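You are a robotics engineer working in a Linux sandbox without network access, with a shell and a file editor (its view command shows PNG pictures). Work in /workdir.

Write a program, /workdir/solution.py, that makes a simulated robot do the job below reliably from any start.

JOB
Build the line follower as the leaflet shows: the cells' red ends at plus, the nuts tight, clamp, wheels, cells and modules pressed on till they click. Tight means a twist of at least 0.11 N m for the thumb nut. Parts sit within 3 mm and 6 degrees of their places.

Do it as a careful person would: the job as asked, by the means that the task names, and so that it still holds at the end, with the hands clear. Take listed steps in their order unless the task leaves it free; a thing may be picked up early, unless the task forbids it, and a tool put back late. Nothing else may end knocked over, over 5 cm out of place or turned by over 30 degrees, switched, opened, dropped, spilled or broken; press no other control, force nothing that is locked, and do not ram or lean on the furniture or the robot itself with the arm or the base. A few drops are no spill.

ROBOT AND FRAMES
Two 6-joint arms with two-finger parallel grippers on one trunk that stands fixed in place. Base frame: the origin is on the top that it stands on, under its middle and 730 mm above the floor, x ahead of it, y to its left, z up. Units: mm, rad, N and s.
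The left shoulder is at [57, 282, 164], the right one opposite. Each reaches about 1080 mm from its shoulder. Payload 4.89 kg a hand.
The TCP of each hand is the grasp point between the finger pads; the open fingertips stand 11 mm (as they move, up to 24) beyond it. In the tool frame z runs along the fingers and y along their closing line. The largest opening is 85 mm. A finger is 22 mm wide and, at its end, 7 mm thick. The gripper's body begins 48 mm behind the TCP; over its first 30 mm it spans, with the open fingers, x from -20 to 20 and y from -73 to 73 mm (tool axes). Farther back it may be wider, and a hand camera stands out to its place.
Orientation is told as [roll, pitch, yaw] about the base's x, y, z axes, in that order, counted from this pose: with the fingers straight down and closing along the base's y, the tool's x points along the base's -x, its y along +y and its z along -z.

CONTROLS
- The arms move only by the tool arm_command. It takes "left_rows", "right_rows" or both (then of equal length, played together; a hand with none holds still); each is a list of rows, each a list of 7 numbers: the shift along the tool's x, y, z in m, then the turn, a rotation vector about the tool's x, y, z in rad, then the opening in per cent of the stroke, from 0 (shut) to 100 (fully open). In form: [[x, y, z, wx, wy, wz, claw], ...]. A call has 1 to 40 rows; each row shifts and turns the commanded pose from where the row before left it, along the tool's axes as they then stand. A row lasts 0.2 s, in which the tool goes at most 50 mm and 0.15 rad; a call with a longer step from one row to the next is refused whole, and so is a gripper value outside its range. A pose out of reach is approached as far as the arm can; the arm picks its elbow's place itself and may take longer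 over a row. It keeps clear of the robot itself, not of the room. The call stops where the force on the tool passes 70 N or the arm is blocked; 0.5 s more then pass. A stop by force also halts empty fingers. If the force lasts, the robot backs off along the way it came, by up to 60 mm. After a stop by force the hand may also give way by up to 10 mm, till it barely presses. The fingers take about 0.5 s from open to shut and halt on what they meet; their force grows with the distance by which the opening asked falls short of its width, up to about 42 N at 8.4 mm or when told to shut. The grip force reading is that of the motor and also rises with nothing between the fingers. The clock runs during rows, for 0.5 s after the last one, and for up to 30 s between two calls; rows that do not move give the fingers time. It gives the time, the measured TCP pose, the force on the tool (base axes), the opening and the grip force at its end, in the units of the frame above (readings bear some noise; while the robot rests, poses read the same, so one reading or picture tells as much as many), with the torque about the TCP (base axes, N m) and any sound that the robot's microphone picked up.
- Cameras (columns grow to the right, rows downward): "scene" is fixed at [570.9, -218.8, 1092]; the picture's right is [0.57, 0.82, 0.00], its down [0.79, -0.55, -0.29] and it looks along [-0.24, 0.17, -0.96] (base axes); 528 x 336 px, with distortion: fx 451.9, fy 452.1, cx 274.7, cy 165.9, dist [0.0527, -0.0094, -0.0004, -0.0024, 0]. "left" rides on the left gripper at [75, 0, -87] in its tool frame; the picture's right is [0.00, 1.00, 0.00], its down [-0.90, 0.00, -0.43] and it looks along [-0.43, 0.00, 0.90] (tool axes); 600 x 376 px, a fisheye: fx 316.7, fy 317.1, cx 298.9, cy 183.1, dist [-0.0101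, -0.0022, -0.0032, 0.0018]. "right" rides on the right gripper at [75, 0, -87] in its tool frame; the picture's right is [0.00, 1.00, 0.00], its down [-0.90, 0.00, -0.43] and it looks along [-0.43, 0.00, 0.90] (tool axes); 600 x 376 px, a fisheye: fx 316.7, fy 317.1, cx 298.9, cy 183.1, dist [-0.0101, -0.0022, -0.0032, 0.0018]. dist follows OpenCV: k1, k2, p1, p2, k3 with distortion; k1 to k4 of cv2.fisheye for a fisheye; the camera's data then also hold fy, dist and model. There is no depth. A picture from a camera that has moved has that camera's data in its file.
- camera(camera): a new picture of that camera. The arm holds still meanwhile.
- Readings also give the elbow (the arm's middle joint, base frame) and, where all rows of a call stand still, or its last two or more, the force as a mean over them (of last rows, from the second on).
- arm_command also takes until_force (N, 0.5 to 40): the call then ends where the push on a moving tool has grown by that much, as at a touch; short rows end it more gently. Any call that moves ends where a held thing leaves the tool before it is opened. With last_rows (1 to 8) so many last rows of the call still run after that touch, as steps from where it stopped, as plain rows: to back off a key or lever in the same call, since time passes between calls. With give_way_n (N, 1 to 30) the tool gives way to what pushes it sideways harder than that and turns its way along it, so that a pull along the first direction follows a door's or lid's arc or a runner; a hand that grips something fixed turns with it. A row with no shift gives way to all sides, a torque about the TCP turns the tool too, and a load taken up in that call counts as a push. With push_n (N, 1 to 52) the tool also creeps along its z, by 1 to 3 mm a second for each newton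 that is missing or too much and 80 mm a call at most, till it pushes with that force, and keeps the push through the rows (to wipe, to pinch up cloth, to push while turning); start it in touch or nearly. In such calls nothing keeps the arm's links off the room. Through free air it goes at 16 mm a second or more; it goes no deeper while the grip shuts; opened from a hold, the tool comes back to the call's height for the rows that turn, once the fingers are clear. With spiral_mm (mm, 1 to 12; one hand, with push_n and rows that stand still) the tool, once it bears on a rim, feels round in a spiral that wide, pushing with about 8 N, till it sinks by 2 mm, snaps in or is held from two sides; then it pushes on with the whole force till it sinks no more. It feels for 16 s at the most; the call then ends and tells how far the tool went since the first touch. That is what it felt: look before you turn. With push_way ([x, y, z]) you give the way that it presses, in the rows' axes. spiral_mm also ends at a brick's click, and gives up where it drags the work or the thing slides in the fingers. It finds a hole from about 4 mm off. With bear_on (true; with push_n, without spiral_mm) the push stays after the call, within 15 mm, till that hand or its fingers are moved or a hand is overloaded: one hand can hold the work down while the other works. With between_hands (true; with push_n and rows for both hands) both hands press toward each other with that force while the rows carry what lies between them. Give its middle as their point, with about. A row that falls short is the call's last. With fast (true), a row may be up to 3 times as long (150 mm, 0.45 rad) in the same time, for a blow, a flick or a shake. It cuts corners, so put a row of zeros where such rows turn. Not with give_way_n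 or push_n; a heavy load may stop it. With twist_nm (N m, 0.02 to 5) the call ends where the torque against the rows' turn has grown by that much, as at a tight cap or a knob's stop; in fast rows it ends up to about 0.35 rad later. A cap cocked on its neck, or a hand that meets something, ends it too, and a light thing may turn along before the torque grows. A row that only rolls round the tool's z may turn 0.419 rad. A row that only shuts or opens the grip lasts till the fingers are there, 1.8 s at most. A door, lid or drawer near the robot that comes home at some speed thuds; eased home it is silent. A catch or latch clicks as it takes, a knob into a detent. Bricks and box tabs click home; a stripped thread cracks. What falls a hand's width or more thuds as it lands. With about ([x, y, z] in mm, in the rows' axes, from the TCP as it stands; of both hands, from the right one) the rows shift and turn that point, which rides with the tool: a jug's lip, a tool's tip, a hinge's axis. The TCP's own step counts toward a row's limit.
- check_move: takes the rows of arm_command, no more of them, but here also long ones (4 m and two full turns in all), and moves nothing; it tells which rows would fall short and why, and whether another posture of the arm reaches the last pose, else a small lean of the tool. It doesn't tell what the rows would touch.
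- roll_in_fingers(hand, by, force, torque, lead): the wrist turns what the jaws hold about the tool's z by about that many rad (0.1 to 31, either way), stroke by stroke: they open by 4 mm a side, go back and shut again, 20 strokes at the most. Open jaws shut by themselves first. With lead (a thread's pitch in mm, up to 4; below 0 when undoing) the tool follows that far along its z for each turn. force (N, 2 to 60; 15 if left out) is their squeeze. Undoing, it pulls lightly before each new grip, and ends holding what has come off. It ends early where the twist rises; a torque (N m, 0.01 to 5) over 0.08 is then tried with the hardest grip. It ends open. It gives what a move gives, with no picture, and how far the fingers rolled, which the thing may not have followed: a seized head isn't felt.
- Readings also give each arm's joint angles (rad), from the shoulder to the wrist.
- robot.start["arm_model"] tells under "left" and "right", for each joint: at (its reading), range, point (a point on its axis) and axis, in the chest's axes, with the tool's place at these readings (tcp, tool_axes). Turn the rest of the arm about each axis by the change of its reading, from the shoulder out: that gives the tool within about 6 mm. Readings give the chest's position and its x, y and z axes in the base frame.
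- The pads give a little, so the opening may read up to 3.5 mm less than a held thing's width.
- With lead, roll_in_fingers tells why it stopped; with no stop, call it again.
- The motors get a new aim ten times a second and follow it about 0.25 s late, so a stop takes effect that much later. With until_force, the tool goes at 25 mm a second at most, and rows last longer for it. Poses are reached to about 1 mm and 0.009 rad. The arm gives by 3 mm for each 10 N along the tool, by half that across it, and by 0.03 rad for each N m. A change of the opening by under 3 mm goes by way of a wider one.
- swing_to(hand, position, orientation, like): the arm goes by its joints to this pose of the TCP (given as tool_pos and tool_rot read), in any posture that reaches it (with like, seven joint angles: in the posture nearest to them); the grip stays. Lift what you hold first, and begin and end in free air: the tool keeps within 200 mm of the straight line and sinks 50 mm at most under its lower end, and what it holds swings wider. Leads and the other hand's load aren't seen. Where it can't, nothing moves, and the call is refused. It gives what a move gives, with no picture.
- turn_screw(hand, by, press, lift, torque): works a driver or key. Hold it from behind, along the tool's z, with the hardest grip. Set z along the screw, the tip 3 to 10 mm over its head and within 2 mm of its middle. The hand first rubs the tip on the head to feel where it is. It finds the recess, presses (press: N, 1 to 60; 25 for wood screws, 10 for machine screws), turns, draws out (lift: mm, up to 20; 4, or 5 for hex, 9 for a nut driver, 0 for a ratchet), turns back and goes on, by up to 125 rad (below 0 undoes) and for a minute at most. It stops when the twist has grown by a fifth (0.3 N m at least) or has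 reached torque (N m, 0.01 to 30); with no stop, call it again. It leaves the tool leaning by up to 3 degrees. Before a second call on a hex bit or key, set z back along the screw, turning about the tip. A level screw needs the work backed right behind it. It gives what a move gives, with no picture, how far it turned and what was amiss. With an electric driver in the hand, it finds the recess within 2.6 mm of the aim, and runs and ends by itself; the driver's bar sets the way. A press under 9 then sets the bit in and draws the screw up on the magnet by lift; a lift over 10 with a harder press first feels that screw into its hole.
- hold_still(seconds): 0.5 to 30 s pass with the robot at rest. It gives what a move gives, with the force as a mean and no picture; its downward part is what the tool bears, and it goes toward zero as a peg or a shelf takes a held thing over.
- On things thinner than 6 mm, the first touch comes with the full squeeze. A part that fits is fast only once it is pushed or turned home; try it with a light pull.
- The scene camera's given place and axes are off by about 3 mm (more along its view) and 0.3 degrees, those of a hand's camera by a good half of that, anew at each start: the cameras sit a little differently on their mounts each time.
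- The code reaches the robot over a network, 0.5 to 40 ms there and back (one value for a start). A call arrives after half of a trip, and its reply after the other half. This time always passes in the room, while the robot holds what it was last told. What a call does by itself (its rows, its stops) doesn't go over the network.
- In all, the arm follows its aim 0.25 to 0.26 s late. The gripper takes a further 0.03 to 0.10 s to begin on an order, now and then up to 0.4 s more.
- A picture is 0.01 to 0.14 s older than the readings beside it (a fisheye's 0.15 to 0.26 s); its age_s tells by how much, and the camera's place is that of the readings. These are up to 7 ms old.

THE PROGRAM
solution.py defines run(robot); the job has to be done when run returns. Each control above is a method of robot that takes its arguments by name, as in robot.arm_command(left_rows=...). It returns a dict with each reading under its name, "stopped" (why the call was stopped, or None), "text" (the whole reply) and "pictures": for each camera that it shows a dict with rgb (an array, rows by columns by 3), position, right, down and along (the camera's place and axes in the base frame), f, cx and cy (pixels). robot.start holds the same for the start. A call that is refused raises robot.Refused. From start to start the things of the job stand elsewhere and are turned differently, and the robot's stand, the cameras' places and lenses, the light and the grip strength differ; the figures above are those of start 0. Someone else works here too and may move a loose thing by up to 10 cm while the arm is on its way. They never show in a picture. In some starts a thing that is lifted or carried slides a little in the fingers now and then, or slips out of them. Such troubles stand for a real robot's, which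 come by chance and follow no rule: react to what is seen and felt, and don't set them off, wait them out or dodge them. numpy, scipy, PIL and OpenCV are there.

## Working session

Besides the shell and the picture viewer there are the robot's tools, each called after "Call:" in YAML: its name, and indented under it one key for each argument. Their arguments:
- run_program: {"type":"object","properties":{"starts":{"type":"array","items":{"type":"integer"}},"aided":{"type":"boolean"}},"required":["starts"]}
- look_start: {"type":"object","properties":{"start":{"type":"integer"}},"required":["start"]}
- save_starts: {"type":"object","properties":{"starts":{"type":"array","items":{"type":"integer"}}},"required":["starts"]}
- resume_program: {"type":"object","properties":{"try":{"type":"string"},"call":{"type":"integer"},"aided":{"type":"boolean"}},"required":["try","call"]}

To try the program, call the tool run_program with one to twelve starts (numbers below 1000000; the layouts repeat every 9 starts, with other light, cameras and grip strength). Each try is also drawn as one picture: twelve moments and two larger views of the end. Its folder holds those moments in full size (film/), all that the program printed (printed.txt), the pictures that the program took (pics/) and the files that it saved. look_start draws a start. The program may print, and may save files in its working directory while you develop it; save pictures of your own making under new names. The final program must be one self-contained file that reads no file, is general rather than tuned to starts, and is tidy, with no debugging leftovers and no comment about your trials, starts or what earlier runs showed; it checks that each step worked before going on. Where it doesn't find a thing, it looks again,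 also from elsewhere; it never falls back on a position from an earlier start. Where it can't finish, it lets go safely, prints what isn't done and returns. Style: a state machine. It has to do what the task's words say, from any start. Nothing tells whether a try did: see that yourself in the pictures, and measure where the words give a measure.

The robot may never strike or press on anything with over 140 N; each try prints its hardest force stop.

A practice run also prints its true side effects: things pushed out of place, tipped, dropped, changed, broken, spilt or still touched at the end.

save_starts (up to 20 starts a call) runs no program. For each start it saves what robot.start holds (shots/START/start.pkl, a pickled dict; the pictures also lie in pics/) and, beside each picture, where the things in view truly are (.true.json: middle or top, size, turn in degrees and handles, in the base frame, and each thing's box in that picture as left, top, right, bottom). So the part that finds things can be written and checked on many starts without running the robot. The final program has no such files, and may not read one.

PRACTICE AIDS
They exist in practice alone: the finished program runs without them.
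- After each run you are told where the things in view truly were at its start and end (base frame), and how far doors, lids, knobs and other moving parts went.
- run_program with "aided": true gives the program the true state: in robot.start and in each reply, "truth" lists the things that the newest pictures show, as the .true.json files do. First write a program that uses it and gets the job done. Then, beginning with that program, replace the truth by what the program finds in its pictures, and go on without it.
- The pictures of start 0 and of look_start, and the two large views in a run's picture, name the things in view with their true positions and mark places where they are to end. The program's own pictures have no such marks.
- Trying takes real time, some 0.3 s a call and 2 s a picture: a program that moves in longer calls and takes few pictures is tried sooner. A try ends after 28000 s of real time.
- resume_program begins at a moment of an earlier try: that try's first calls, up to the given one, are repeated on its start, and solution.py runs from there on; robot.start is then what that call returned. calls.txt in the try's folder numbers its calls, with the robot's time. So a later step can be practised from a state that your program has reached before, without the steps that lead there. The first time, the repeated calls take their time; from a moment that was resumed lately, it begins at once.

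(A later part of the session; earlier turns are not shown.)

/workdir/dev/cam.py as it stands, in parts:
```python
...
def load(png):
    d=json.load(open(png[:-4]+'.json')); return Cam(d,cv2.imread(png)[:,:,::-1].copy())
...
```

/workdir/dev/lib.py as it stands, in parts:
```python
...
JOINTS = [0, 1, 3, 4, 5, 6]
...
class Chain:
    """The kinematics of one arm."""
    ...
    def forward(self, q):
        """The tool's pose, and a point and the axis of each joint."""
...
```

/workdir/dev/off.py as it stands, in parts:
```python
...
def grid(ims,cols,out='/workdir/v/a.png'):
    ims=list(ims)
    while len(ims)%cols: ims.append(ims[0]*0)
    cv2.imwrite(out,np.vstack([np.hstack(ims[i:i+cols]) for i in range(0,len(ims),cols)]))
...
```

```bash
cd /workdir; cat dev/phys.py dev/off.py dev/t3.py dev/build.py dev/m.py dev/mont.py; cat solution.py | head -80; ls runs/007_start2 runs/007_start2/pics | head -80
```

```text
from lib import *
np.set_printoptions(precision=2,suppress=True,linewidth=170)
M=turn(Z,45)
CH=M@shift(219.1,-252.44,28.39)@turn(Z,-0.05)
F=open('log.txt','w')
def log(*a): print(*a,file=F,flush=True)
def tip(w): return np.sqrt(57.5**2-(w/2-5.7)**2)-33
def ori(xdir,pitch=0,roll=0): return turn(Z,xdir+180)@pose(R=DOWN)@turn(Y,-pitch)@turn(X,roll)
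def G(fr,p,xdir,w,pitch=0,roll=0):
    """tool pose whose finger tips (at width w) stand at p in frame fr"""
    return fr@pose(p)@ori(xdir,pitch,roll)@shift(z=-tip(w))
def up(T,d): return moved(T,Z*d)
KEYS=('left','right','chest','t:')
class H(Arm):
    def __init__(s,robot,side):
        if 'arm_model' not in robot.start:
            import pickle; robot.start['arm_model']=pickle.load(open('/workdir/shots/0/start.pkl','rb'))['arm_model']
        super().__init__(robot,side)
        if side+'_joint angles' not in s.reply: s.move(rest=1)
    def say(s,tag,ref=None):
        T=inverse(CH)@s.pose; extra=[l[:150].replace('right hand','').replace('the commanded pose','') for l in s.reply['text'].split('\n') if l and not l.startswith(KEYS)]
        g='' if ref is None else gap(inverse(CH)@ref,T)*[1,1,1,1000,1000,1000]
        log(tag,'t',s.reply['t'],'p',T[:3,3] if ref is None else (g.round(1)),'F',(CH[:3,:3].T@s.force).round(1),'M',CH[:3,:3].T@s.reading('torque'),'w',s.width,s.reading('grip_force'),extra)
    def solve(s,T):
        q=s.joints.copy(); y0,_=yaw_and_lean(s.pose[:3,:3]); y1,_=yaw_and_lean(T[:3,:3])
        q[5]-=wrap(y1-y0)
        return s.chain.solve(T,q)
    def travel(s,T,z=150,**kw):
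        A=s.aim; A=up(A,max(0,z-A[2,3])); B=up(T,max(0,z-T[2,3]))
        qb=s.solve(B)
        if qb is None: log('NO IK',(inverse(M)@B)[:3,3]); way=[B]
        else: way=s.sweep(A,s.joints,B,qb)
        ok=s.move(A,*way,T,**kw)
        if not ok: s.say('TRAVEL FAILED',T)
        return ok
    def pic(s):
        s.move(rest=3); return s.call("camera",camera=s.side)
    def pick(s,T,w,lift=40,pic=False,margin=12):
        s.travel(up(T,45),opening=min(w+margin,85),rest=1); s.move(up(T,10),rest=1); s.settle(up(T,10))
        s.move(up(s.aim,-10),step=10,rest=1,until_force=8); s.settle(T); s.say('at grasp',T)
        s.move(opening=0,rest=1); s.say('shut',T); held=s.pose
        s.move(up(s.aim,lift),step=20,rest=2); s.say('lifted',T)
        if pic: s.pic()
        return held
    def above(s,T,d,pic=True):
        s.travel(up(T,d+15)); s.move(up(T,d),rest=1); s.settle(up(T,d)); s.say('above',T)
        if pic: s.pic()
    def release(s,w,T=None,lift=50):
        s.move(opening=w,rest=1); s.say('open',T); s.move(up(s.aim,lift),step=25,rest=1); s.say('clear',T)
def park(robot):
    l=H(robot,'left'); q=l.joints; way=[l.aim@inverse(l.chain.forward(q)[0])@l.chain.forward(q+np.array([0,0,0,.45,1.3,0])*k)[0] for k in np.arange(1,11)/10]
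    l.move(*way,rest=1); l.say('parked'); log(l.joints-q)
def probe(a,T,d0,way=-Z,forces=(8,14,20),lim=7,st=1.5):
    n=int(d0/st)+1
    for i in range(n):
        a.move(moved(a.aim,way*st),rest=1); a.say('  in',T)
        if -a.force@way>lim or 'heard' in a.reply['text']: break
    for f in forces:
        a.move(rest=3,push_n=f,push_way=(a.pose[:3,:3].T@way).tolist()); a.say('  push %d'%f,T)
        if 'heard' in a.reply['text']: break
from lib import *
import json,glob,pickle,time
from mont import pics
np.set_printoptions(precision=2,suppress=True,linewidth=170)
M=turn(Z,45); Mi=inverse(M)
KINDS=[MOTOR,CLAMP,WHEEL,SENSOR,CELL,PILLAR,DECK,NUT,SONAR,DRIVER,CONTROLLER]
def camtool(s=0):
    st=pickle.load(open(f'/workdir/shots/{s}/start.pkl','rb'))
    T=pose(st['right_tool_pos'],Rotation.from_euler('xyz',st['right_tool_rot']).as_matrix()@DOWN)
    return inverse(T)@View(st['pictures']['right']).given
CT=camtool()
def sight(f,things,mount=np.eye(4),width=85):
    d=json.load(open(f[:-4]+'.json')); d['rgb']=cv2.imread(f)[:,:,::-1].copy()
    return Sight(d,View(d).given@inverse(CT),width,mount,things)
def show(T):
    m=Mi@T; return '%7.2f %7.2f %6.2f | %6.1f %6.1f %6.1f'%(*m[:3,3],*Rotation.from_matrix(m[:3,:3]).as_euler('xyz',degrees=True))
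def draw(s,things,sc=2,others=[],mask=True):
    im=((s.rgb[:,:,::-1]/255.)**.7*255).astype(np.uint8)
    im=cv2.resize(im,None,fx=sc,fy=sc,interpolation=cv2.INTER_CUBIC)
    if mask:
        cs,_=cv2.findContours(cv2.resize((~s.clear).astype(np.uint8),None,fx=sc,fy=sc),cv2.RETR_LIST,cv2.CHAIN_APPROX_NONE); cv2.drawContours(im,cs,-1,(0,255,255),1)
    for t in things:
        sh=t.kind.shape; so,pl,tg=sh.outline(apply(inverse(t.pose),s.eye)); P=apply(t.pose,sh.points(so,pl))
        ok=trace(s.eye,unit(P-s.eye),list(things)+others)[0]>np.linalg.norm(P-s.eye,axis=1)-0.3
        for q in (s.project(P[ok])+.5)*sc-.5: cv2.circle(im,(int(round(q[0]*16)),int(round(q[1]*16))),10,(255,0,255),-1,cv2.LINE_AA,4)
    return im
def grid(ims,cols,out='/workdir/v/a.png'):
    ims=list(ims)
    while len(ims)%cols: ims.append(ims[0]*0)
    cv2.imwrite(out,np.vstack([np.hstack(ims[i:i+cols]) for i in range(0,len(ims),cols)]))
def crop(im,s,p,size,sc=2):
    m=(s.project(p)+.5)*sc; return cv2.getRectSubPix(im,size,(float(m[0]),float(m[1])))
from off import *
print(CT)
ch=Thing(CHASSIS,M@shift(221,-251,29)); tray=Thing(TRAY,ch.pose)
t=time.time(); S=[sight(f,[tray,ch]) for f in pics(6)]; print('load',time.time()-t)
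for sel in (S,S[::2],S[1::2]):
    ch.pose=M@shift(221,-251,29)
    for s in sel: s.remount(np.eye(4))
    t=time.time(); m=refine([ch],sel,[tray],(10,10,10,2,2,10),searches=(6,4,2.5,1.5),mounting=np.eye(4)); print(time.time()-t,show(ch.pose),gap(np.eye(4),m)*[1,1,1,1e3,1e3,1e3])
for s in S: s.remount(m)
tray.pose=ch.pose
for s in S[:6]:
    c=Thing(CHASSIS,ch.pose); refine([c],[s],[tray],RESTING); print(show(c.pose),rate(c,s,[tray]))
ch=Thing(CHASSIS,M@shift(319,-252.4,28.4)); tray=Thing(TRAY,ch.pose)
S=[sight(f,[tray,ch]) for f in pics(7)[:36]]
m=refine([ch],S,[tray],(10,10,.01,.1,.1,10),searches=(6,4,2.5,1.5),mounting=np.eye(4)); print(show(ch.pose),gap(np.eye(4),m)*[1,1,1,1e3,1e3,1e3])
np.save('m2.npy',m); tray.pose=ch.pose
ims=[]
for s in S[::3]:
    t=time.time(); se=Search(s,[tray,ch],ch.place[2]+FLOOR); out=[]
    for sp in se.spots():
        r=se.identify(sp,KINDS)
        if r: out.append(r[0]); print('   %-13s'%r[0].kind.name,show(r[0].pose),'seen %.2f paint %.2f edges %.2f gain/px %.1f'%(r[1].seen,r[1].paint,r[1].edges,r[1].gain/len(sp)/4))
        else: print('   none',sp.mean(0),'%.0f'%se.area(sp))
    print('view %.1f s'%(time.time()-t)); ims.append(draw(s,out,1))
grid(ims,3)
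import glob,sys
def text(upto='zz'):
    return ''.join(open(f).read() for f in sorted(glob.glob('/workdir/src/*.py')) if f.split('/')[-1]<=upto)
if __name__=='__main__':
    open('/workdir/dev/lib.py','w').write(text())
import sys; sys.path.insert(0,'/workdir/dev')
from mont import *
# usage: m.py run [slice] [cols] [scale] [crop l,t,r,b]
a=sys.argv; P=pics(int(a[1]))
sel=a[2] if len(a)>2 else ':'
P=eval('P[%s]'%sel) if ':' in sel else [P[int(i)] for i in sel.split(',')]
mont(P,'/workdir/v/a.png',int(a[3]) if len(a)>3 else 3,float(a[4]) if len(a)>4 else 1.0,[int(x) for x in a[5].split(',')] if len(a)>5 else None)
print(len(P))
import sys,glob,cv2,numpy as np
def mont(files,out,cols=3,sc=1.0,crop=None):
    ims=[]
    for f in files:
        im=cv2.imread(f)
        if crop: im=im[crop[1]:crop[3],crop[0]:crop[2]]
        if sc!=1: im=cv2.resize(im,None,fx=sc,fy=sc,interpolation=cv2.INTER_CUBIC if sc>1 else cv2.INTER_AREA)
        im=np.ascontiguousarray(im)
        cv2.putText(im,f.split('/')[-1][:-4],(3,14),0,0.5,(255,0,255),1); ims.append(im)
    H=max(i.shape[0] for i in ims);W=max(i.shape[1] for i in ims)
    ims=[cv2.copyMakeBorder(i,0,H-i.shape[0],0,W-i.shape[1],0) for i in ims]
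    while len(ims)%cols: ims.append(np.zeros_like(ims[0]))
    cv2.imwrite(out,np.vstack([np.hstack(ims[i:i+cols]) for i in range(0,len(ims),cols)]))
def pics(run,cam='*'):
    d=glob.glob(f'/workdir/runs/{run:03d}_*')[0]
    return [f for f in sorted(glob.glob(d+f'/pics/*_{cam}.png')) if not f.split('/')[-1].startswith('000')]
import sys; sys.path.insert(0,'/workdir/dev')
from phys import *
def run(robot):
    a=H(robot,'right')
    for i,(u,(x,y)) in enumerate(((513.3,(-34,-65.7)),(565.6,(34,82.3)))):
        log('NUT')
        g=G(M,(u,-385.3,9+5),180,22)
        a.pick(g,22)
        T=G(CH,(x-.5+2*i,y-.4,40+5),180,22)
        a.above(T,11,pic=False)
        probe(a,T,11,forces=(5,),lim=4,st=3)
        for k in range(3):
            a.call('roll_in_fingers',hand='right',by=31,force=15,torque=0.2,lead=0.7); a.aim=a.pose; a.opening=a.width; a.say('rolled',T)
            if 'stopped' in a.reply['text']: break
        log({k:v for k,v in a.reply.items() if not k.startswith(('left','right','chest','text','pic','truth'))})
        if i:
            for tq in (.2,.3,.4,.6):
                a.call('roll_in_fingers',hand='right',by=2,force=15,torque=tq,lead=0.7); a.aim=a.pose; a.opening=a.width; a.say('again %.2f'%tq,T)
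        a.release(34,T)
    log('SONAR')
    a.pick(G(M,(334.2,-370.3-1.7,9+13),180,12),12,pic=True,margin=14)
    T=G(CH,(-.5,-60.7-1.7-.3,40+13),180,12)
    a.above(T,11); probe(a,T,11); a.pic(); a.release(22,T); a.pic()
    log('DRIVER')
    a.pick(G(M,(414,-332.7,9+3),180,19.5),19.5,pic=True)
    T=G(CH,(-.5,68.3-.3,40+3),180,19.5)
    a.above(T,11); probe(a,T,11); a.pic(); a.release(28,T); a.pic()
    log('CTL')
    a.pick(G(M,(529.5,-312.4,9+3),180,40),40,pic=True)
    T=G(CH,(-.5,8.3-.3,40+3),90,40)
    a.above(T,15); probe(a,T,15); a.pic(); a.release(50,T); a.pic()
    for xd in (90,180,-90):
        a.travel(G(CH,(0,0,110),xd,85,pitch=-10),opening=85); a.pic()
runs/007_start2:
calls.txt
film
film.png
log.txt
pics
printed.txt
solution.py

runs/007_start2/pics:
000_left.json
000_left.png
000_right.json
000_right.png
000_scene.json
000_scene.png
010_right.json
010_right.png
014_right.json
014_right.png
019_right.json
019_right.png
024_right.json
024_right.png
028_right.json
028_right.png
033_right.json
033_right.png
037_right.json
037_right.png
042_right.json
042_right.png
047_right.json
047_right.png
051_right.json
051_right.png
056_right.json
056_right.png
061_right.json
061_right.png
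065_right.json
065_right.png
074_right.json
074_right.png
078_right.json
078_right.png
083_right.json
083_right.png
088_right.json
088_right.png
093_right.json
093_right.png
097_right.json
097_right.png
102_right.json
102_right.png
107_right.json
107_right.png
111_right.json
111_right.png
116_right.json
116_right.png
121_right.json
121_right.png
125_right.json
125_right.png
130_right.json
130_right.png
138_right.json
138_right.png
143_right.json
143_right.png
148_right.json
148_right.png
152_right.json
152_right.png
157_right.json
157_right.png
161_right.json
161_right.png
```

View /workdir/start0/pics/000_scene.png

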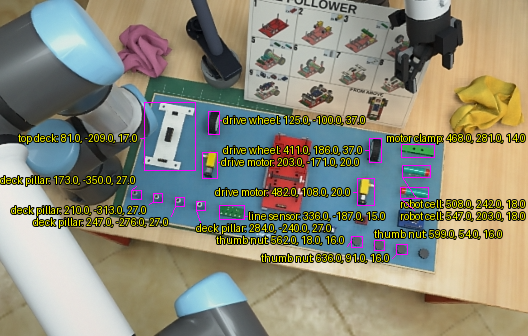

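```bash
cd /workdir; for r in 011 012 013; do echo == $r; cut -c1-175 runs/${r}_start0/log.txt | sed 's/  */ /g' | grep -v "^at grasp\|^clear\|^above" | awk '{print}' | cut -c1-150 | head -70; done
```

```text
== 011
parked t 2.8 p [351.74 409.3 453.61] F [ 0. -0.42 1. ] M [ 0.01 -0.01 0. ] w 85.4 0.0 None []
[ 0. -0. -0. 0.43 1.3 0.02]
shut t 19.0 p [0.19 0.62 0.92 0. 0. 0.4 ] F [-1.06 -0.64 1.3 ] M [-0.06 -0.01 0.01] w 18.8 41.3 None []
lifted t 20.4 p [ 0.19 0.62 40.32 0. 0. 0.4 ] F [ 0.28 -0.28 -1. ] M [-0.02 0.02 0.02] w 18.8 41.3 None []
down t 31.4 p [ 0.05 -0.6 7.63 0. 0. -0.73] F [ 0.85 -0.28 0.1 ] M [ 0.01 -0.03 -0.03] w 18.8 41.7 None []
down t 32.5 p [ 0.05 -0.6 5.93 0. 0. 1.27] F [ 0.07 0.07 -0.6 ] M [-0.01 -0.01 0.01] w 18.8 42.2 None []
down t 33.7 p [-0.02 -0.53 3.93 2. 0. 1.27] F [ 0.49 0.92 -0.2 ] M [ 0.01 -0.01 0.01] w 18.8 42.0 None []
down t 34.8 p [ 0.33 -0.46 3.13 5. 0. 1.27] F [ 0.07 -0.92 2.7 ] M [0.16 0.01 0.02] w 18.8 42.1 None []
down t 35.9 p [ 0.61 -0.6 0.73 3. 0. 1.27] F [-0.07 -0.5 3.5 ] M [0.08 0.05 0.05] w 18.8 41.4 None []
down t 37.0 p [ 0.68 -0.67 0.73 0. 0. 1.27] F [-0.14 -1.13 0.2 ] M [ 0.04 0.01 -0.01] w 18.8 42.1 stopped in row 3 (right hand): the force on the tool
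open t 39.1 p [ 0.76 -0.6 0.73 0. 0. 1.27] F [-0.14 -0.99 0.5 ] M [-0.04 -0.01 -0.02] w 23.5 0.1 None []
shut t 55.9 p [-0.82 -0.02 0.32 0. 0. 0.4 ] F [-0.28 0.14 0.6 ] M [ 0.01 -0.04 -0.01] w 19.0 42.0 None []
lifted t 57.2 p [-0.96 -0.87 39.82 0. 0. 0.4 ] F [ 0.14 -0.42 -0.3 ] M [-0.02 0.04 0.03] w 19.0 42.1 None []
down t 68.3 p [ 0.11 -0.56 7.63 0. 0. 1.27] F [-1.7 -0.28 -0.4 ] M [-0. 0.01 0. ] w 19.0 42.0 None []
down t 69.4 p [ 0.54 -0.41 6.13 2. 0. 1.27] F [-0.42 0.28 2.3 ] M [ 0.04 0.01 -0.01] w 19.0 41.8 None []
down t 70.5 p [ 0.68 -0.41 5.93 2. -2. 1.27] F [-0.71 0.71 5. ] M [ 0.03 -0.06 0.01] w 19.0 42.2 None []
down t 71.7 p [-0.17 -0.56 4.43 4. -3. -0.74] F [-0.28 -0.42 6.4 ] M [ 0.13 -0.08 -0.06] w 19.0 41.9 None []
down t 72.7 p [-0.6 -0.41 2.73 5. 2. 0.28] F [ 0.14 -0.28 -0.2 ] M [0.01 0.01 0.02] w 19.0 41.5 stopped in row 3 (right hand): the force on the tool c
spiral t 82.2 p [ -1.87 -4.38 0.53 40.14 -25.77 10.75] F [ 1.56 -0.14 0.2 ] M [ 0.01 -0.01 -0.01] w 19.0 41.9 stopped in row 2 (right hand): it sank a
open t 84.3 p [ -1.94 -4.3 0.43 40.14 -25.77 10.75] F [0.35 0.64 0.8 ] M [-0.01 0.03 -0.02] w 23.5 0.0 None []
NO IK [ 529.2 -132.2 150. ]
TRAVEL FAILED t 89.5 p [-26.86 -11.22 69.49 3.99 0.32 158.19] F [-0.21 0.35 -0.3 ] M [-0.01 0.04 -0.02] w 29.5 0.1 None []
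shut t 98.3 p [ -9.46 -14.75 39.59 30.09 0.31 152.21] F [ 0.64 -0.21 -0.6 ] M [-0.01 -0.01 -0.02] w 0.0 33.4 None []
lifted t 99.6 p [ -9.75 -14.32 79.89 30.09 0.31 152.21] F [-0. 0.14 -0.2 ] M [-0.01 -0. 0.01] w 0.0 33.9 None []
NO IK [ 219.13 -214.14 150. ]
TRAVEL FAILED t 101.9 p [225.38 48.52 45.9 31.29 -2.93 133.13] F [-0.28 0.14 -1.1 ] M [ 0.01 0. -0.01] w 0.0 33.7 None []
down t 108.5 p [46.17 4.45 24.4 20.99 0.63 60.06] F [0.21 0.07 0.4 ] M [ 0.01 -0.01 0.01] w 0.0 34.0 None []
down t 109.6 p [46.03 4.31 22.3 20.99 0.63 60.06] F [-0.21 1.06 -0.4 ] M [-0. 0.01 -0.01] w 0.0 33.7 None []
down t 110.7 p [45.96 4.38 20.3 20.99 0.63 60.06] F [ 0.57 -0.71 -0.4 ] M [-0.03 -0. 0. ] w 0.0 32.9 None []
down t 111.9 p [46.17 4.45 18.2 20.99 0.63 60.06] F [ 0.42 -0.71 0.1 ] M [ 0.02 0.02 -0.03] w 0.0 34.0 None []
down t 113.0 p [45.96 4.38 16.2 20.99 0.63 60.06] F [-0.85 -0.71 0.9 ] M [ 0.01 0.01 -0.02] w 0.0 33.3 None []
down t 114.1 p [46.1 4.24 13.6 20.99 0.63 60.06] F [-0.07 -0.21 -0.9 ] M [-0.01 0.01 0.01] w 0.0 33.5 None []
down t 115.2 p [46.24 4.38 11.9 20.99 0.63 60.06] F [-0.49 -0.35 -0.8 ] M [ 0.01 -0.04 -0.02] w 0.0 33.4 None []
down t 116.4 p [46.17 4.45 10.2 20.99 0.63 60.06] F [0.57 0.42 0.2 ] M [0.03 0.03 0.02] w 0.0 33.4 None []
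down t 117.5 p [45.74 5.44 8.1 20.99 0.63 60.06] F [ 0.28 -0.57 -0.4 ] M [-0.02 0.04 0.01] w 0.0 33.6 None []
push 10 t 120.0 p [46.59 5.02 -2. 20.99 0.63 60.06] F [-2.12 0.71 10.5 ] M [-0.06 0.17 0.01] w 0.0 33.7 None []
push 20 t 121.3 p [46.73 5.02 -2.1 20.93 2.63 60.04] F [-3.25 1.13 19.7 ] M [-0.06 0.29 -0.03] w 0.0 31.8 None []
push 30 t 122.6 p [46.88 5.02 -2.2 18.94 2.55 58.05] F [-5.02 1.06 29.1 ] M [-0.06 0.37 -0.01] w 0.0 32.0 None []
push 40 t 124.0 p [47.3 5.02 -2.2 18.91 3.56 59.04] F [-6.58 1.48 38.9 ] M [-0.03 0.55 -0.1 ] w 0.0 31.8 None []
open t 125.8 p [47.3 5.02 -2.1 18.85 5.56 59.02] F [-0.21 0.35 0.3 ] M [-0.01 0.04 -0.03] w 29.9 0.1 None []
== 012
shut t 100.3 p [ 0.1 -0.2 0.4 2. 0. 0.6] F [ 0.4 0.2 -0.2] M [ 0. -0.01 -0.03] w 18.0 41.8 []
lifted t 101.6 p [-0.2 0. 40.3 2. 0. 0.6] F [0.4 0.6 0.3] M [-0.02 -0.01 0.01] w 18.0 42.0 []
down t 113.3 p [-0.3 0.2 13.2 2. 0. 0.5] F [ 0.2 -0.1 0.4] M [-0.01 -0. 0. ] w 18.0 42.1 []
down t 114.5 p [-0.2 0.4 10.4 2. 0. 0.5] F [-0.5 -0.1 -0.2] M [-0.01 -0.01 0.03] w 18.0 41.8 []
down t 115.6 p [ 0.1 0.2 8.6 2. -2. 0.5] F [ 1. -0.1 1.4] M [-0.04 0.01 0.02] w 18.0 42.1 []
down t 116.7 p [ 0.4 0. 6.6 0. -2. 0.5] F [ 1.3 -2. 0.8] M [-0.04 -0.03 -0.01] w 18.0 41.6 []
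down t 117.8 p [0.3 0.1 4.6 2. 0. 0.5] F [0.1 0.4 0.2] M [ 0. -0.03 0. ] w 18.0 41.7 []
down t 119.0 p [ 0.2 -0.1 2.7 2. 0. 0.5] F [-0.1 0.1 -0.2] M [ 0.03 -0.01 0.01] w 18.0 41.8 []
push 8 t 121.5 p [ 0.4 -0.1 0.4 2. 0. 0.5] F [-2.8 0.4 7.8] M [ 0.01 0.1 -0.01] w 18.0 41.8 ['heard: snap']
push 12 t 122.8 p [ 0.4 -0.1 0.4 2. 0. 0.5] F [-3.1 -0. 10.7] M [0.04 0.11 0.01] w 18.0 42.0 []
push 16 t 124.1 p [ 0.5 -0.1 0.4 2. 0. 0.5] F [-4.7 -0.5 15.8] M [0.01 0.13 0.01] w 18.0 41.9 []
push 20 t 125.5 p [ 0.5 -0.1 0.4 3. -2. 0.5] F [-3.4 -0. 20.3] M [ 0.01 0.13 -0.01] w 18.0 41.7 []
push 25 t 126.8 p [ 0.6 -0. 0.4 3. -2. 0.5] F [-4.5 0.8 25.3] M [ 0.02 0.22 -0.05] w 18.0 41.8 []
push 30 t 128.1 p [ 0.6 -0.1 0.3 2. -2. 0.5] F [-6.3 0.9 31.1] M [ 0.02 0.21 -0.06] w 18.0 41.8 []
push 40 t 129.4 p [ 0.8 -0.1 0. 2. -7. 0.5] F [-7.9 0.4 40.5] M [ 0.02 0.16 -0.05] w 18.0 41.2 []
open t 131.2 p [ 0.6 -0. -0.1 2. -7. 0.5] F [ 0.8 0. -0.2] M [-0.01 0.02 0.03] w 30.5 0.2 []
shut t 146.1 p [ 0.3 -0.1 0.5 0. -3.4 -0.4] F [-1.5 -1.8 3.7] M [0.04 0.01 0.02] w 55.4 41.6 []
lifted t 147.6 p [ 0.1 -1.6 59.8 0. -3.4 -0.4] F [-0.2 0.6 -1.1] M [0.01 0.02 0.01] w 55.4 41.8 []
in t 158.4 p [-14. -0.2 0.3 -5. -0. 0.5] F [-1.3 0.1 0.1] M [ 0. -0.01 0. ] w 55.4 41.3 []
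in t 159.6 p [-12.1 0. 0.2 -5. -0. 0.5] F [-0.4 -0. -1.1] M [-0.02 -0.01 0.02] w 55.4 41.5 []
in t 160.7 p [-10.3 0.5 0. -5. -0. 0.5] F [-0.1 0.4 0.1] M [ 0. -0.06 -0.02] w 55.4 41.6 []
in t 161.8 p [-8.1 -0. 0. -5. -0. 0.5] F [-0.6 -0.6 0.1] M [ 0.01 -0.03 -0.04] w 55.4 41.5 []
in t 162.9 p [-6.1 0.3 0.1 -5. -0. 0.5] F [-0.7 0.4 0.1] M [ 0.02 0.02 -0.01] w 55.4 41.6 []
in t 164.1 p [-4.1 0.6 0.1 -5. -0. 0.5] F [ 0.2 -0.2 -0.1] M [ 0. -0.01 -0.03] w 55.4 41.6 []
in t 165.2 p [-2.1 0.1 0. -5. -0. 2.5] F [0.6 0.7 0.1] M [ 0.01 -0.01 0.04] w 55.4 41.4 []
in t 166.3 p [ 0. 0.6 -0.2 -5. -0. 1.5] F [ 0.5 1.5 -0.2] M [-0.01 0.01 0. ] w 55.4 41.4 []
in t 167.4 p [ 1.5 0.4 0.3 -5. 2. -0.5] F [-3.7 1.3 2.3] M [ 0.02 0.05 -0.08] w 55.4 41.4 ['heard: snap']
in t 168.6 p [ 1.7 0.4 0.3 -5. 6. -2.5] F [-5.9 2.8 1.5] M [ 0.01 0.06 -0.12] w 55.4 41.4 []
push 8 t 171.0 p [ 1.8 0.4 0.4 -5. 7. -4.5] F [-10.3 2.1 3.7] M [-0.04 0.06 -0.16] w 55.4 41.7 []
push 12 t 172.4 p [ 1.9 0.5 0.3 -5. 9. -4.5] F [-9.3 1.4 3.9] M [-0.01 0.11 -0.21] w 55.4 41.1 []
push 16 t 173.7 p [ 2.2 0.8 0.7 -7. 12. -7.5] F [-15.2 0.3 4.6] M [-0.06 0.2 -0.29] w 55.4 41.8 []
push 20 t 175.0 p [ 2.4 0.8 0.5 -3.9 17. -6.5] F [-23.1 2. 7.6] M [ 0.01 0.25 -0.26] w 55.4 41.4 []
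push 25 t 176.4 p [ 2.6 0.8 0.4 -1.9 18. -7.5] F [-22.6 2.1 6.2] M [ 0.01 0.25 -0.27] w 55.4 41.6 []
push 30 t 177.7 p [ 3.9 0.7 0.3 -4.9 24. -9.5] F [-28.8 -0.7 9.1] M [-0.01 0.4 -0.36] w 55.4 41.6 []
push 40 t 179.0 p [ 11.1 0.5 -0.4 -1.9 24. -11.5] F [-27.1 -0.7 8. ] M [ 0.01 0.46 -0.38] w 55.4 41.9 []
open t 181.9 p [ 10.8 0.5 -0.3 -1.9 26. -11.5] F [-0.3 -0.4 0.6] M [ 0.01 -0.01 0.01] w 66.4 0.2 []
== 013
open t 170.9 p [-53.9 57.59 25.01] F [ 0.1 0.1 -0.2] M [-0.03 0.03 0.02] w 66.5 0.1 []
shut t 187.4 p [-0.4 -0.8 -0.3 -7. 1.4 -5.8] F [ 0.1 -0.5 -0.5] M [-0.01 0.03 0.01] w 55.6 42.0 []
lifted t 189.0 p [-0.1 0.5 60.4 -7. 1.4 -5.8] F [-0.8 -0.6 -1.5] M [-0.01 -0. -0.02] w 55.6 41.7 []
 in t 199.6 p [11. 0.3 -0.3 2. 7. 0.5] F [ 0.6 -0.7 -1.3] M [ 0. -0.01 0. ] w 55.6 41.6 []
 in t 200.5 p [10.2 0.2 -0.4 2. 7. 0.5] F [-0.4 -0.2 -0.1] M [-0.01 0.01 0.03] w 55.6 42.0 []
 in t 201.4 p [ 8.3 -0.3 -0.6 2. 7. 0.5] F [-0.4 1.1 -1. ] M [-0.01 0.01 0.01] w 55.6 42.0 []
 in t 202.4 p [ 6.5 0.4 -0.6 -0. 7. 0.5] F [0.2 0.2 0.2] M [0.03 0. 0. ] w 55.6 41.4 []
 in t 203.3 p [ 5. 0.1 -0.2 2. 7. 0.5] F [ 0.2 0.5 -0.3] M [-0.01 -0.02 0.01] w 55.6 42.1 []
 in t 204.2 p [ 4. -0.1 -0.6 2. 7. 0.5] F [ 0.2 -0.5 0. ] M [-0.01 -0.01 -0.03] w 55.6 41.3 []
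 in t 205.2 p [ 2.3 -0.4 0.5 2. 7. 0.5] F [-0.4 0.1 0.1] M [-0.01 0.01 0. ] w 55.6 41.2 []
 in t 206.1 p [ 0.8 -0.3 0.1 2. 7. 2.5] F [1.3 0.4 0.9] M [-0.02 -0.01 0.05] w 55.6 41.7 []
 in t 207.0 p [ 0.3 -0.3 0.1 2. 3. 4.5] F [ 3.5 0.8 -0.3] M [ 0.01 -0.06 0.09] w 55.6 41.3 []
 push 8 t 208.1 p [ 0.1 -0.1 0.4 -0. 2. 8.5] F [ 6.3 -1.1 -0.1] M [ 0.04 -0.13 0.27] w 55.6 42.1 []
 push 12 t 209.3 p [-0.6 0.3 1. 2. -5. 11.5] F [12.8 0.1 0.8] M [-0.05 -0.25 0.38] w 55.6 41.6 []
open t 211.8 p [-0.5 0.2 0.5 2. -5. 11.5] F [-0.5 -0.1 1.4] M [-0.03 -0.01 -0.03] w 66.3 0.0 []
SENSOR
TRAVEL FAILED t 217.0 p [ -6.4 2.4 1.6 -3.9 9. -14.4] F [ 0.1 -0.4 0.5] M [-0.01 -0. 0.01] w 36.6 0.1 []
shut t 226.7 p [-0.1 0. -0.3 -3. -2. -0.4] F [ 1.1 1. -0.5] M [-0.04 -0.04 0. ] w 24.1 41.6 []
lifted t 228.3 p [-0.1 -0.3 39.8 -2. -2. -0.4] F [0.1 0.2 0.6] M [0.01 0.05 0.01] w 24.1 42.0 []
 in t 238.9 p [-0.8 0.5 9.6 0. 0. -6.5] F [-0.1 -0.6 -0.3] M [-0.01 0.02 -0.02] w 24.1 42.0 []
 in t 239.8 p [-0.7 -0.6 8.6 0. 0. -6.5] F [0.2 0.8 0. ] M [-0. 0.04 0.01] w 24.1 41.3 []
 in t 240.7 p [-0.5 -0.7 6.8 0. 0. -6.5] F [-0.8 -0.5 0.3] M [ 0.02 -0.01 -0.03] w 24.1 41.7 []
 in t 241.6 p [-0.2 -0.7 5.4 0. 0. -6.5] F [ 0.1 0.3 -0.3] M [ 0.04 0. -0.01] w 24.1 41.5 []
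 in t 242.6 p [-0.2 -0.3 4.8 -0. -2. -6.5] F [ 0.1 -1.5 2. ] M [-0.01 -0.03 -0.01] w 24.1 41.7 []
 in t 243.5 p [-0.5 -0.4 2.5 -2. -2. -6.5] F [ 0.9 -2.8 1. ] M [-0.1 -0.07 0.07] w 24.1 41.7 []
 in t 244.4 p [-0.5 -1. 1.1 0. 0. -6.5] F [ 0.1 -2. -0.7] M [-0.07 0.01 -0.02] w 24.1 42.1 []
 in t 245.4 p [-0.2 -0.7 -0.5 -2. -2. -7.5] F [ 2.2 -4.7 -0.2] M [-0.05 -0.08 0.02] w 24.1 41.6 ['heard: snap']
 push 8 t 246.5 p [-0.2 -0.7 -0.6 -0. -2. -6.5] F [-1.6 -3.4 7.4] M [-0.02 -0.05 0.03] w 24.1 41.7 []
 push 14 t 247.6 p [-0.2 -0.7 -0.6 -0. -2. -6.5] F [-2. -2.8 12.4] M [-0.03 0.06 0.03] w 24.1 41.7 []
 push 20 t 248.7 p [-0.1 -0.7 -0.6 -0. -2. -6.5] F [-5.3 -2.3 20.8] M [0.06 0.06 0.01] w 24.1 42.2 []
open t 251.3 p [-0.2 -0.8 -0.7 -1. -2. -6.5] F [ 0.4 -0.5 -0.1] M [ 0. -0.01 0. ] w 32.0 0.0 []
CELL
shut t 267.8 p [-0.7 0.1 0.1 2. -2. 3.6] F [-0.4 -0.5 0.5] M [-0.04 -0.01 -0.03] w 18.6 42.0 []
lifted t 269.1 p [-0.8 0.4 39.9 2. -2. 3.6] F [-0.4 -0.2 -0.3] M [ 0.03 0. -0.04] w 18.6 41.4 []
 in t 280.7 p [ 0.3 1.2 15.9 -2. -2. 0.5] F [-0.3 0.4 0.2] M [-0.02 -0.01 -0.01] w 18.6 42.0 []
 in t 281.6 p [ 0.4 0.9 13.9 -2. -2. 0.5] F [-0.1 -0.4 -1. ] M [ 0. -0.01 -0.03] w 18.6 41.6 []
 in t 282.6 p [ 0.1 1. 12.7 -2. -4. 0.5] F [-0.8 -0. 1.5] M [-0.01 -0.02 -0.05] w 18.6 41.3 []
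 in t 283.5 p [-0.2 1. 10.1 -2. -2. 0.5] F [-0.8 0.7 -0.3] M [ 0.01 0.04 -0.01] w 18.6 41.6 []
 in t 284.4 p [ 0.2 1.2 8.1 -2. -2. 0.5] F [ 0.2 -0.1 -0.2] M [-0.02 0.02 0. ] w 18.6 41.7 []
 in t 285.4 p [-0.2 1. 6.8 -3. -2. 0.5] F [-1.2 -0.9 1.3] M [-0.02 0.01 -0.01] w 18.6 41.8 []
 in t 286.3 p [-0.1 0.8 5.4 -3. -0. 0.5] F [-3.7 -1.9 3.6] M [-0.03 0.04 -0.01] w 18.6 41.7 []
 in t 287.2 p [ 0. 0.5 2.9 -3. -0. 0.5] F [-5.1 -1.6 4.6] M [-0.04 0.01 -0.01] w 18.6 41.7 []
 in t 288.1 p [-0.1 0.4 1.6 -3. -2. 0.5] F [-5.9 -0.9 3.7] M [-0.02 0.04 -0.02] w 18.6 42.3 []
 in t 289.1 p [-0. 0.3 0.2 -3. -2. 0.5] F [-6.1 -1. 4. ] M [-0.01 0.02 -0.04] w 18.6 41.8 ['heard: snap']
 push 8 t 290.2 p [ 0. 0.4 0.2 -3. -2. 0.5] F [-7. 0.3 7.6] M [-0.01 -0.01 0. ] w 18.6 41.8 []
 push 14 t 291.3 p [ 0.1 0.3 0.1 -3. -2. 0.5] F [-7.1 -0.1 13.9] M [ 0.04 0.11 -0.03] w 18.6 41.8 []
 push 20 t 292.5 p [ 0.1 0.3 0.1 -3. -4. 0.5] F [-6.2 0.3 17.8] M [-0. 0.14 0. ] w 18.6 42.3 []
open t 295.6 p [-0. 0.3 0.2 -2. -2. 0.5] F [-0.1 0.4 0.3] M [ 0.02 -0.01 -0.01] w 23.1 0.1 []
CELL
shut t 313.1 p [-0.2 -0.5 -0.2 -4. -5. -0.4] F [-0.5 0.4 0.1] M [-0.01 0.02 0. ] w 18.4 41.3 []
lifted t 314.6 p [-1. -0.9 39.3 -5. -5. -0.4] F [-0.1 0.4 -1.2] M [-0. 0.04 -0.01] w 18.4 41.6 []
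 in t 329.4 p [-1. 0.4 15.7 0. 2. -4.9] F [-0.6 -0.3 0.3] M [ 0.03 0.04 -0.02] w 18.4 42.4 []
 in t 330.3 p [-0.8 0.5 14.7 0. 3. -4.9] F [0.1 0.3 4. ] M [-0.03 0.11 -0.04] w 18.4 41.3 []
 in t 331.2 p [-0.6 0.4 14.4 -2. 7. -4.9] F [ 0.1 -1.4 6.6] M [0.01 0.24 0. ] w 18.4 41.8 []
 in t 332.2 p [ 0.1 0.2 12.5 0. 7. -4.9] F [0.4 0.6 8.6] M [-0.04 0.35 0.01] w 18.4 41.3 []
 push 8 t 333.3 p [ 0.1 0.1 12.5 0. 7. -4.9] F [-0.4 0.3 5.5] M [0.01 0.19 0.01] w 18.4 41.1 []
 push 14 t 334.4 p [ 0.2 0.2 9.9 0. 5. -3.9] F [1.6 1.3 9.4] M [ 0.05 0.28 -0.02] w 18.4 41.6 []
 push 20 t 335.5 p [ 1.1 -0.1 3.7 -0. -9. -3.9] F [-0.2 1.2 11.4] M [-0.01 -0.2 -0.01] w 18.4 41.4 []
open t 338.0 p [ 1.1 -0.1 3.7 -0. -10. -3.9] F [ 0.4 0.3 -0.2] M [ 0.01 -0.01 -0.01] w 23.0 0.0 []
PILLAR
shut t 356.2 p [-0.5 -0.5 0.2 -0. 5. -1.4] F [-0.6 -0.3 -0.5] M [-0.01 -0. 0.01] w 13.5 41.7 []
lifted t 357.5 p [-0.7 -0.5 40.3 -2. 2. -1.4] F [0.6 0.1 0.1] M [-0.04 -0.01 -0.05] w 13.5 41.8 []
 in t 368.5 p [ 0.2 1. 47.7 1. -0. -0.5] F [ 0.1 0.4 -1.7] M [-0.01 0.02 -0.03] w 13.5 42.0 []
 in t 369.4 p [ 0.3 0.8 46.7 1. -0. -0.5] F [0.1 0.2 0. ] M [ 0.06 0.03 -0.02] w 13.5 41.7 []
 in t 370.4 p [ 0.4 0.8 45.4 0. 0. -0.5] F [-0.1 -0.5 1.9] M [-0.02 0.01 -0.02] w 13.5 41.8 []
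 in t 371.3 p [-0.3 0.7 43.6 1. -0. -0.5] F [-0.3 -1.7 -0.2] M [ 0.01 -0.04 0.02] w 13.5 41.4 []
 in t 372.2 p [-0.3 0.5 41.9 1. -0. -0.5] F [0.4 0.1 0.1] M [-0.01 0.02 -0.03] w 13.5 41.3 []
 in t 373.1 p [-0.3 0.6 40.6 1. -0. -0.5] F [ 0.8 0.1 -0.2] M [0.02 0.02 0.02] w 13.5 42.0 []
 in t 374.1 p [-0.3 0.5 39.1 1. -0. -0.5] F [ 0.1 0.1 -0.4] M [0.01 0. 0.01] w 13.5 42.5 []
 in t 375.0 p [-0.1 0.5 37.5 1. -0. -0.5] F [ 0.3 -0.7 -0.8] M [ 0.01 -0.01 0.03] w 13.5 42.0 []
```

```bash
cd /workdir/dev; export OMP_NUM_THREADS=1; cat > t4.py <<'E'
from off import *
for s in range(0,18):
    st=pickle.load(open(f'/workdir/shots/{s}/start.pkl','rb'))
    c=Chain(st,'right'); q=np.array(st['right_joint angles'])[JOINTS]
    print(s,q,np.array(st['left_joint angles'])[JOINTS],c.point[0],st['pictures']['scene']['position'])
T,P,A=c.forward(q); print(T);print(P);print(A);print(c.range)
print(st.keys()); print(st['pictures']['scene'].keys())
ims=[cv2.imread(f'/workdir/shots/{s}/pics/000_scene.png') for s in range(9)]
grid(ims,3)
E
python t4.py; cat /workdir/shots/0/pics/000_scene.true.json | head -c 900
```

```text
0 [0.01 0.26 1.47 1.73 1.57 0.01] [ 0.02 -0.67  2.4   2.22  1.58  0.02] [  60.  -419.8  164. ] [ 570.9 -218.8 1092. ]
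1 [-0.35 -0.31  1.95  1.64  1.57 -0.35] [ 0.02 -0.67  2.4   2.22  1.58  0.02] [  59.9 -420.1  163.9] [ 613.7 -292.8 1045.7]
2 [0.01 0.26 1.47 1.73 1.57 0.01] [ 0.25 -0.57  2.36  2.29  1.57  0.25] [  60.  -419.8  163.9] [ 576.1 -337.1 1054.3]
3 [0.01 0.26 1.47 1.73 1.57 0.01] [ 0.02 -0.67  2.4   2.22  1.58  0.02] [  60. -420.  164.] [ 618.6 -325.  1056.5]
4 [-0.32  0.03  1.51  1.54  1.57 -0.32] [ 0.02 -0.67  2.4   2.22  1.58  0.02] [  60.1 -419.9  164.2] [ 786.4 -174.5 1054. ]
5 [ 0.07 -0.08  1.81  1.73  1.57  0.07] [ 0.02 -0.68  2.37  2.19  1.58  0.02] [  60.  -419.9  164. ] [ 862.7  -24.  1387.2]
6 [0.01 0.26 1.47 1.73 1.57 0.01] [ 0.02 -0.67  2.4   2.22  1.58  0.02] [  60.1 -420.   164. ] [ 661.  -218.3 1064.2]
7 [-0.38 -0.1   1.77  1.68  1.57 -0.38] [ 0.02 -0.67  2.4   2.22  1.58  0.02] [  59.9 -420.2  164.1] [ 761.   -34.8 1055.4]
8 [0.01 0.26 1.47 1.73 1.57 0.01] [ 0.02 -0.67  2.4   2.22  1.58  0.02] [  60. -420.  164.] [1032.7  282.   753.5]
9 [0.01 0.26 1.47 1.73 1.57 0.01] [ 0.02 -0.67  2.4   2.22  1.58  0.02] [  60.  -420.   164.2] [ 680.   -36.8 1071.2]
10 [-0.39  0.16  1.57  1.73  1.57 -0.39] [ 0.02 -0.68  2.38  2.2   1.58  0.02] [  60.  -419.9  164.1] [ 665.7  -93.9 1123.6]
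11 [0.01 0.26 1.47 1.73 1.57 0.01] [ 0.25 -0.57  2.36  2.29  1.57  0.25] [  60.1 -419.9  164.1] [ 583.2 -185.2 1093.4]
12 [0.01 0.26 1.47 1.73 1.57 0.01] [ 0.02 -0.67  2.4   2.22  1.58  0.02] [  60.1 -420.1  164. ] [ 542.3 -222.3 1091.7]
13 [-0.24 -0.13  1.89  1.76  1.57 -0.24] [ 0.02 -0.67  2.4   2.22  1.58  0.02] [  60.1 -420.2  164. ] [ 638.1 -167.8 1064.6]
14 [-0.09  0.25  1.41  1.66  1.57 -0.09] [ 0.02 -0.67  2.4   2.22  1.58  0.02] [  60.2 -419.9  164.1] [ 806.   -20.2 1073.3]
15 [0.01 0.26 1.47 1.73 1.57 0.01] [ 0.02 -0.67  2.4   2.22  1.58  0.02] [  59.9 -420.   163.9] [ 664.6 -180.2 1067.5]
16 [-0.3  -0.13  1.88  1.75  1.57 -0.3 ] [ 0.02 -0.67  2.39  2.22  1.58  0.02] [  59.9 -420.1  163.8] [ 619.  -121.7 1087.1]
17 [0.01 0.26 1.47 1.73 1.57 0.01] [ 0.02 -0.67  2.4   2.22  1.58  0.02] [  60.  -420.   163.9] [ 740.  -175.9 1050.1]
[[  -1.     -0.     -0.    653.49]
 [  -0.      1.     -0.   -281.98]
 [   0.     -0.     -1.    272.56]
 [   0.      0.      0.      1.  ]]
[[  60.   -420.    163.9 ]
 [  59.07 -282.    163.9 ]
 [ 167.15 -412.28  575.16]
 [ 554.48 -409.6   514.55]
 [ 553.55 -282.61  514.55]
 [ 653.57 -281.92  414.56]]
[[ 0.    0.    1.  ]
 [-0.01  1.    0.  ]
 [-0.01  1.    0.  ]
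 [ 0.01 -1.   -0.  ]
 [-1.   -0.01  0.  ]
 [-0.   -0.   -1.  ]]
[[-2.97  2.97]
 [-1.66  1.95]
 [ 0.03  2.86]
 [-1.15  4.76]
 [-2.97  2.97]
 [-3.05  3.05]]
dict_keys(['stopped', 'text', 't', 'left_tool_pos', 'left_tool_rot', 'left_force', 'left_torque', 'left_gripper_width', 'left_grip_force', 'left_joint angles', 'left_elbow', 'right_tool_pos', 'right_tool_rot', 'right_force', 'right_torque', 'right_gripper_width', 'right_grip_force', 'right_joint angles', 'right_elbow', 'chest position', 'chest axes', 'pictures', 'arm_model'])
dict_keys(['position', 'right', 'down', 'along', 'f', 'cx', 'cy', 'fy', 'dist', 'model', 'age_s', 'rgb'])
{"time_s": 0.0, "things": [{"name": "drive motor", "centre": [203.0, -171.0, 20.0], "size": [61.0, 22.0, 34.0], "yaw": 135.0, "tilt": 90, "foot_top_z": [9.0, 31.0], "box": [202, 152, 217, 178]}, {"name": "drive motor", "centre": [482.0, 108.0, 20.0], "size": [61.0, 22.0, 34.0], "yaw": 135.0, "tilt": 90, "foot_top_z": [9.0, 31.0], "box": [357, 178, 374, 205]}, {"name": "top deck", "centre": [81.0, -209.0, 17.0], "size": [90.0, 168.0, 15.0], "yaw": 45.0, "tilt": 0, "foot_top_z": [9.0, 24.0], "box": [144, 102, 195, 170]}, {"name": "deck pillar", "centre": [173.0, -350.0, 27.0], "size": [14.0, 14.0, 36.0], "yaw": 45.0, "tilt": 0, "foot_top_z": [9.0, 45.0], "box": [131, 190, 141, 199]}, {"name": "deck pillar", "centre": [210.0, -313.0, 27.0], "size": [14.0, 14.0, 36.0], "yaw": 45.0, "tilt": 0, "foot_top_z": [9.0, 45.0], "box": [153, 193, 162, 202]}, {"name": "deck pillar", "centre": [247.0, -
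```

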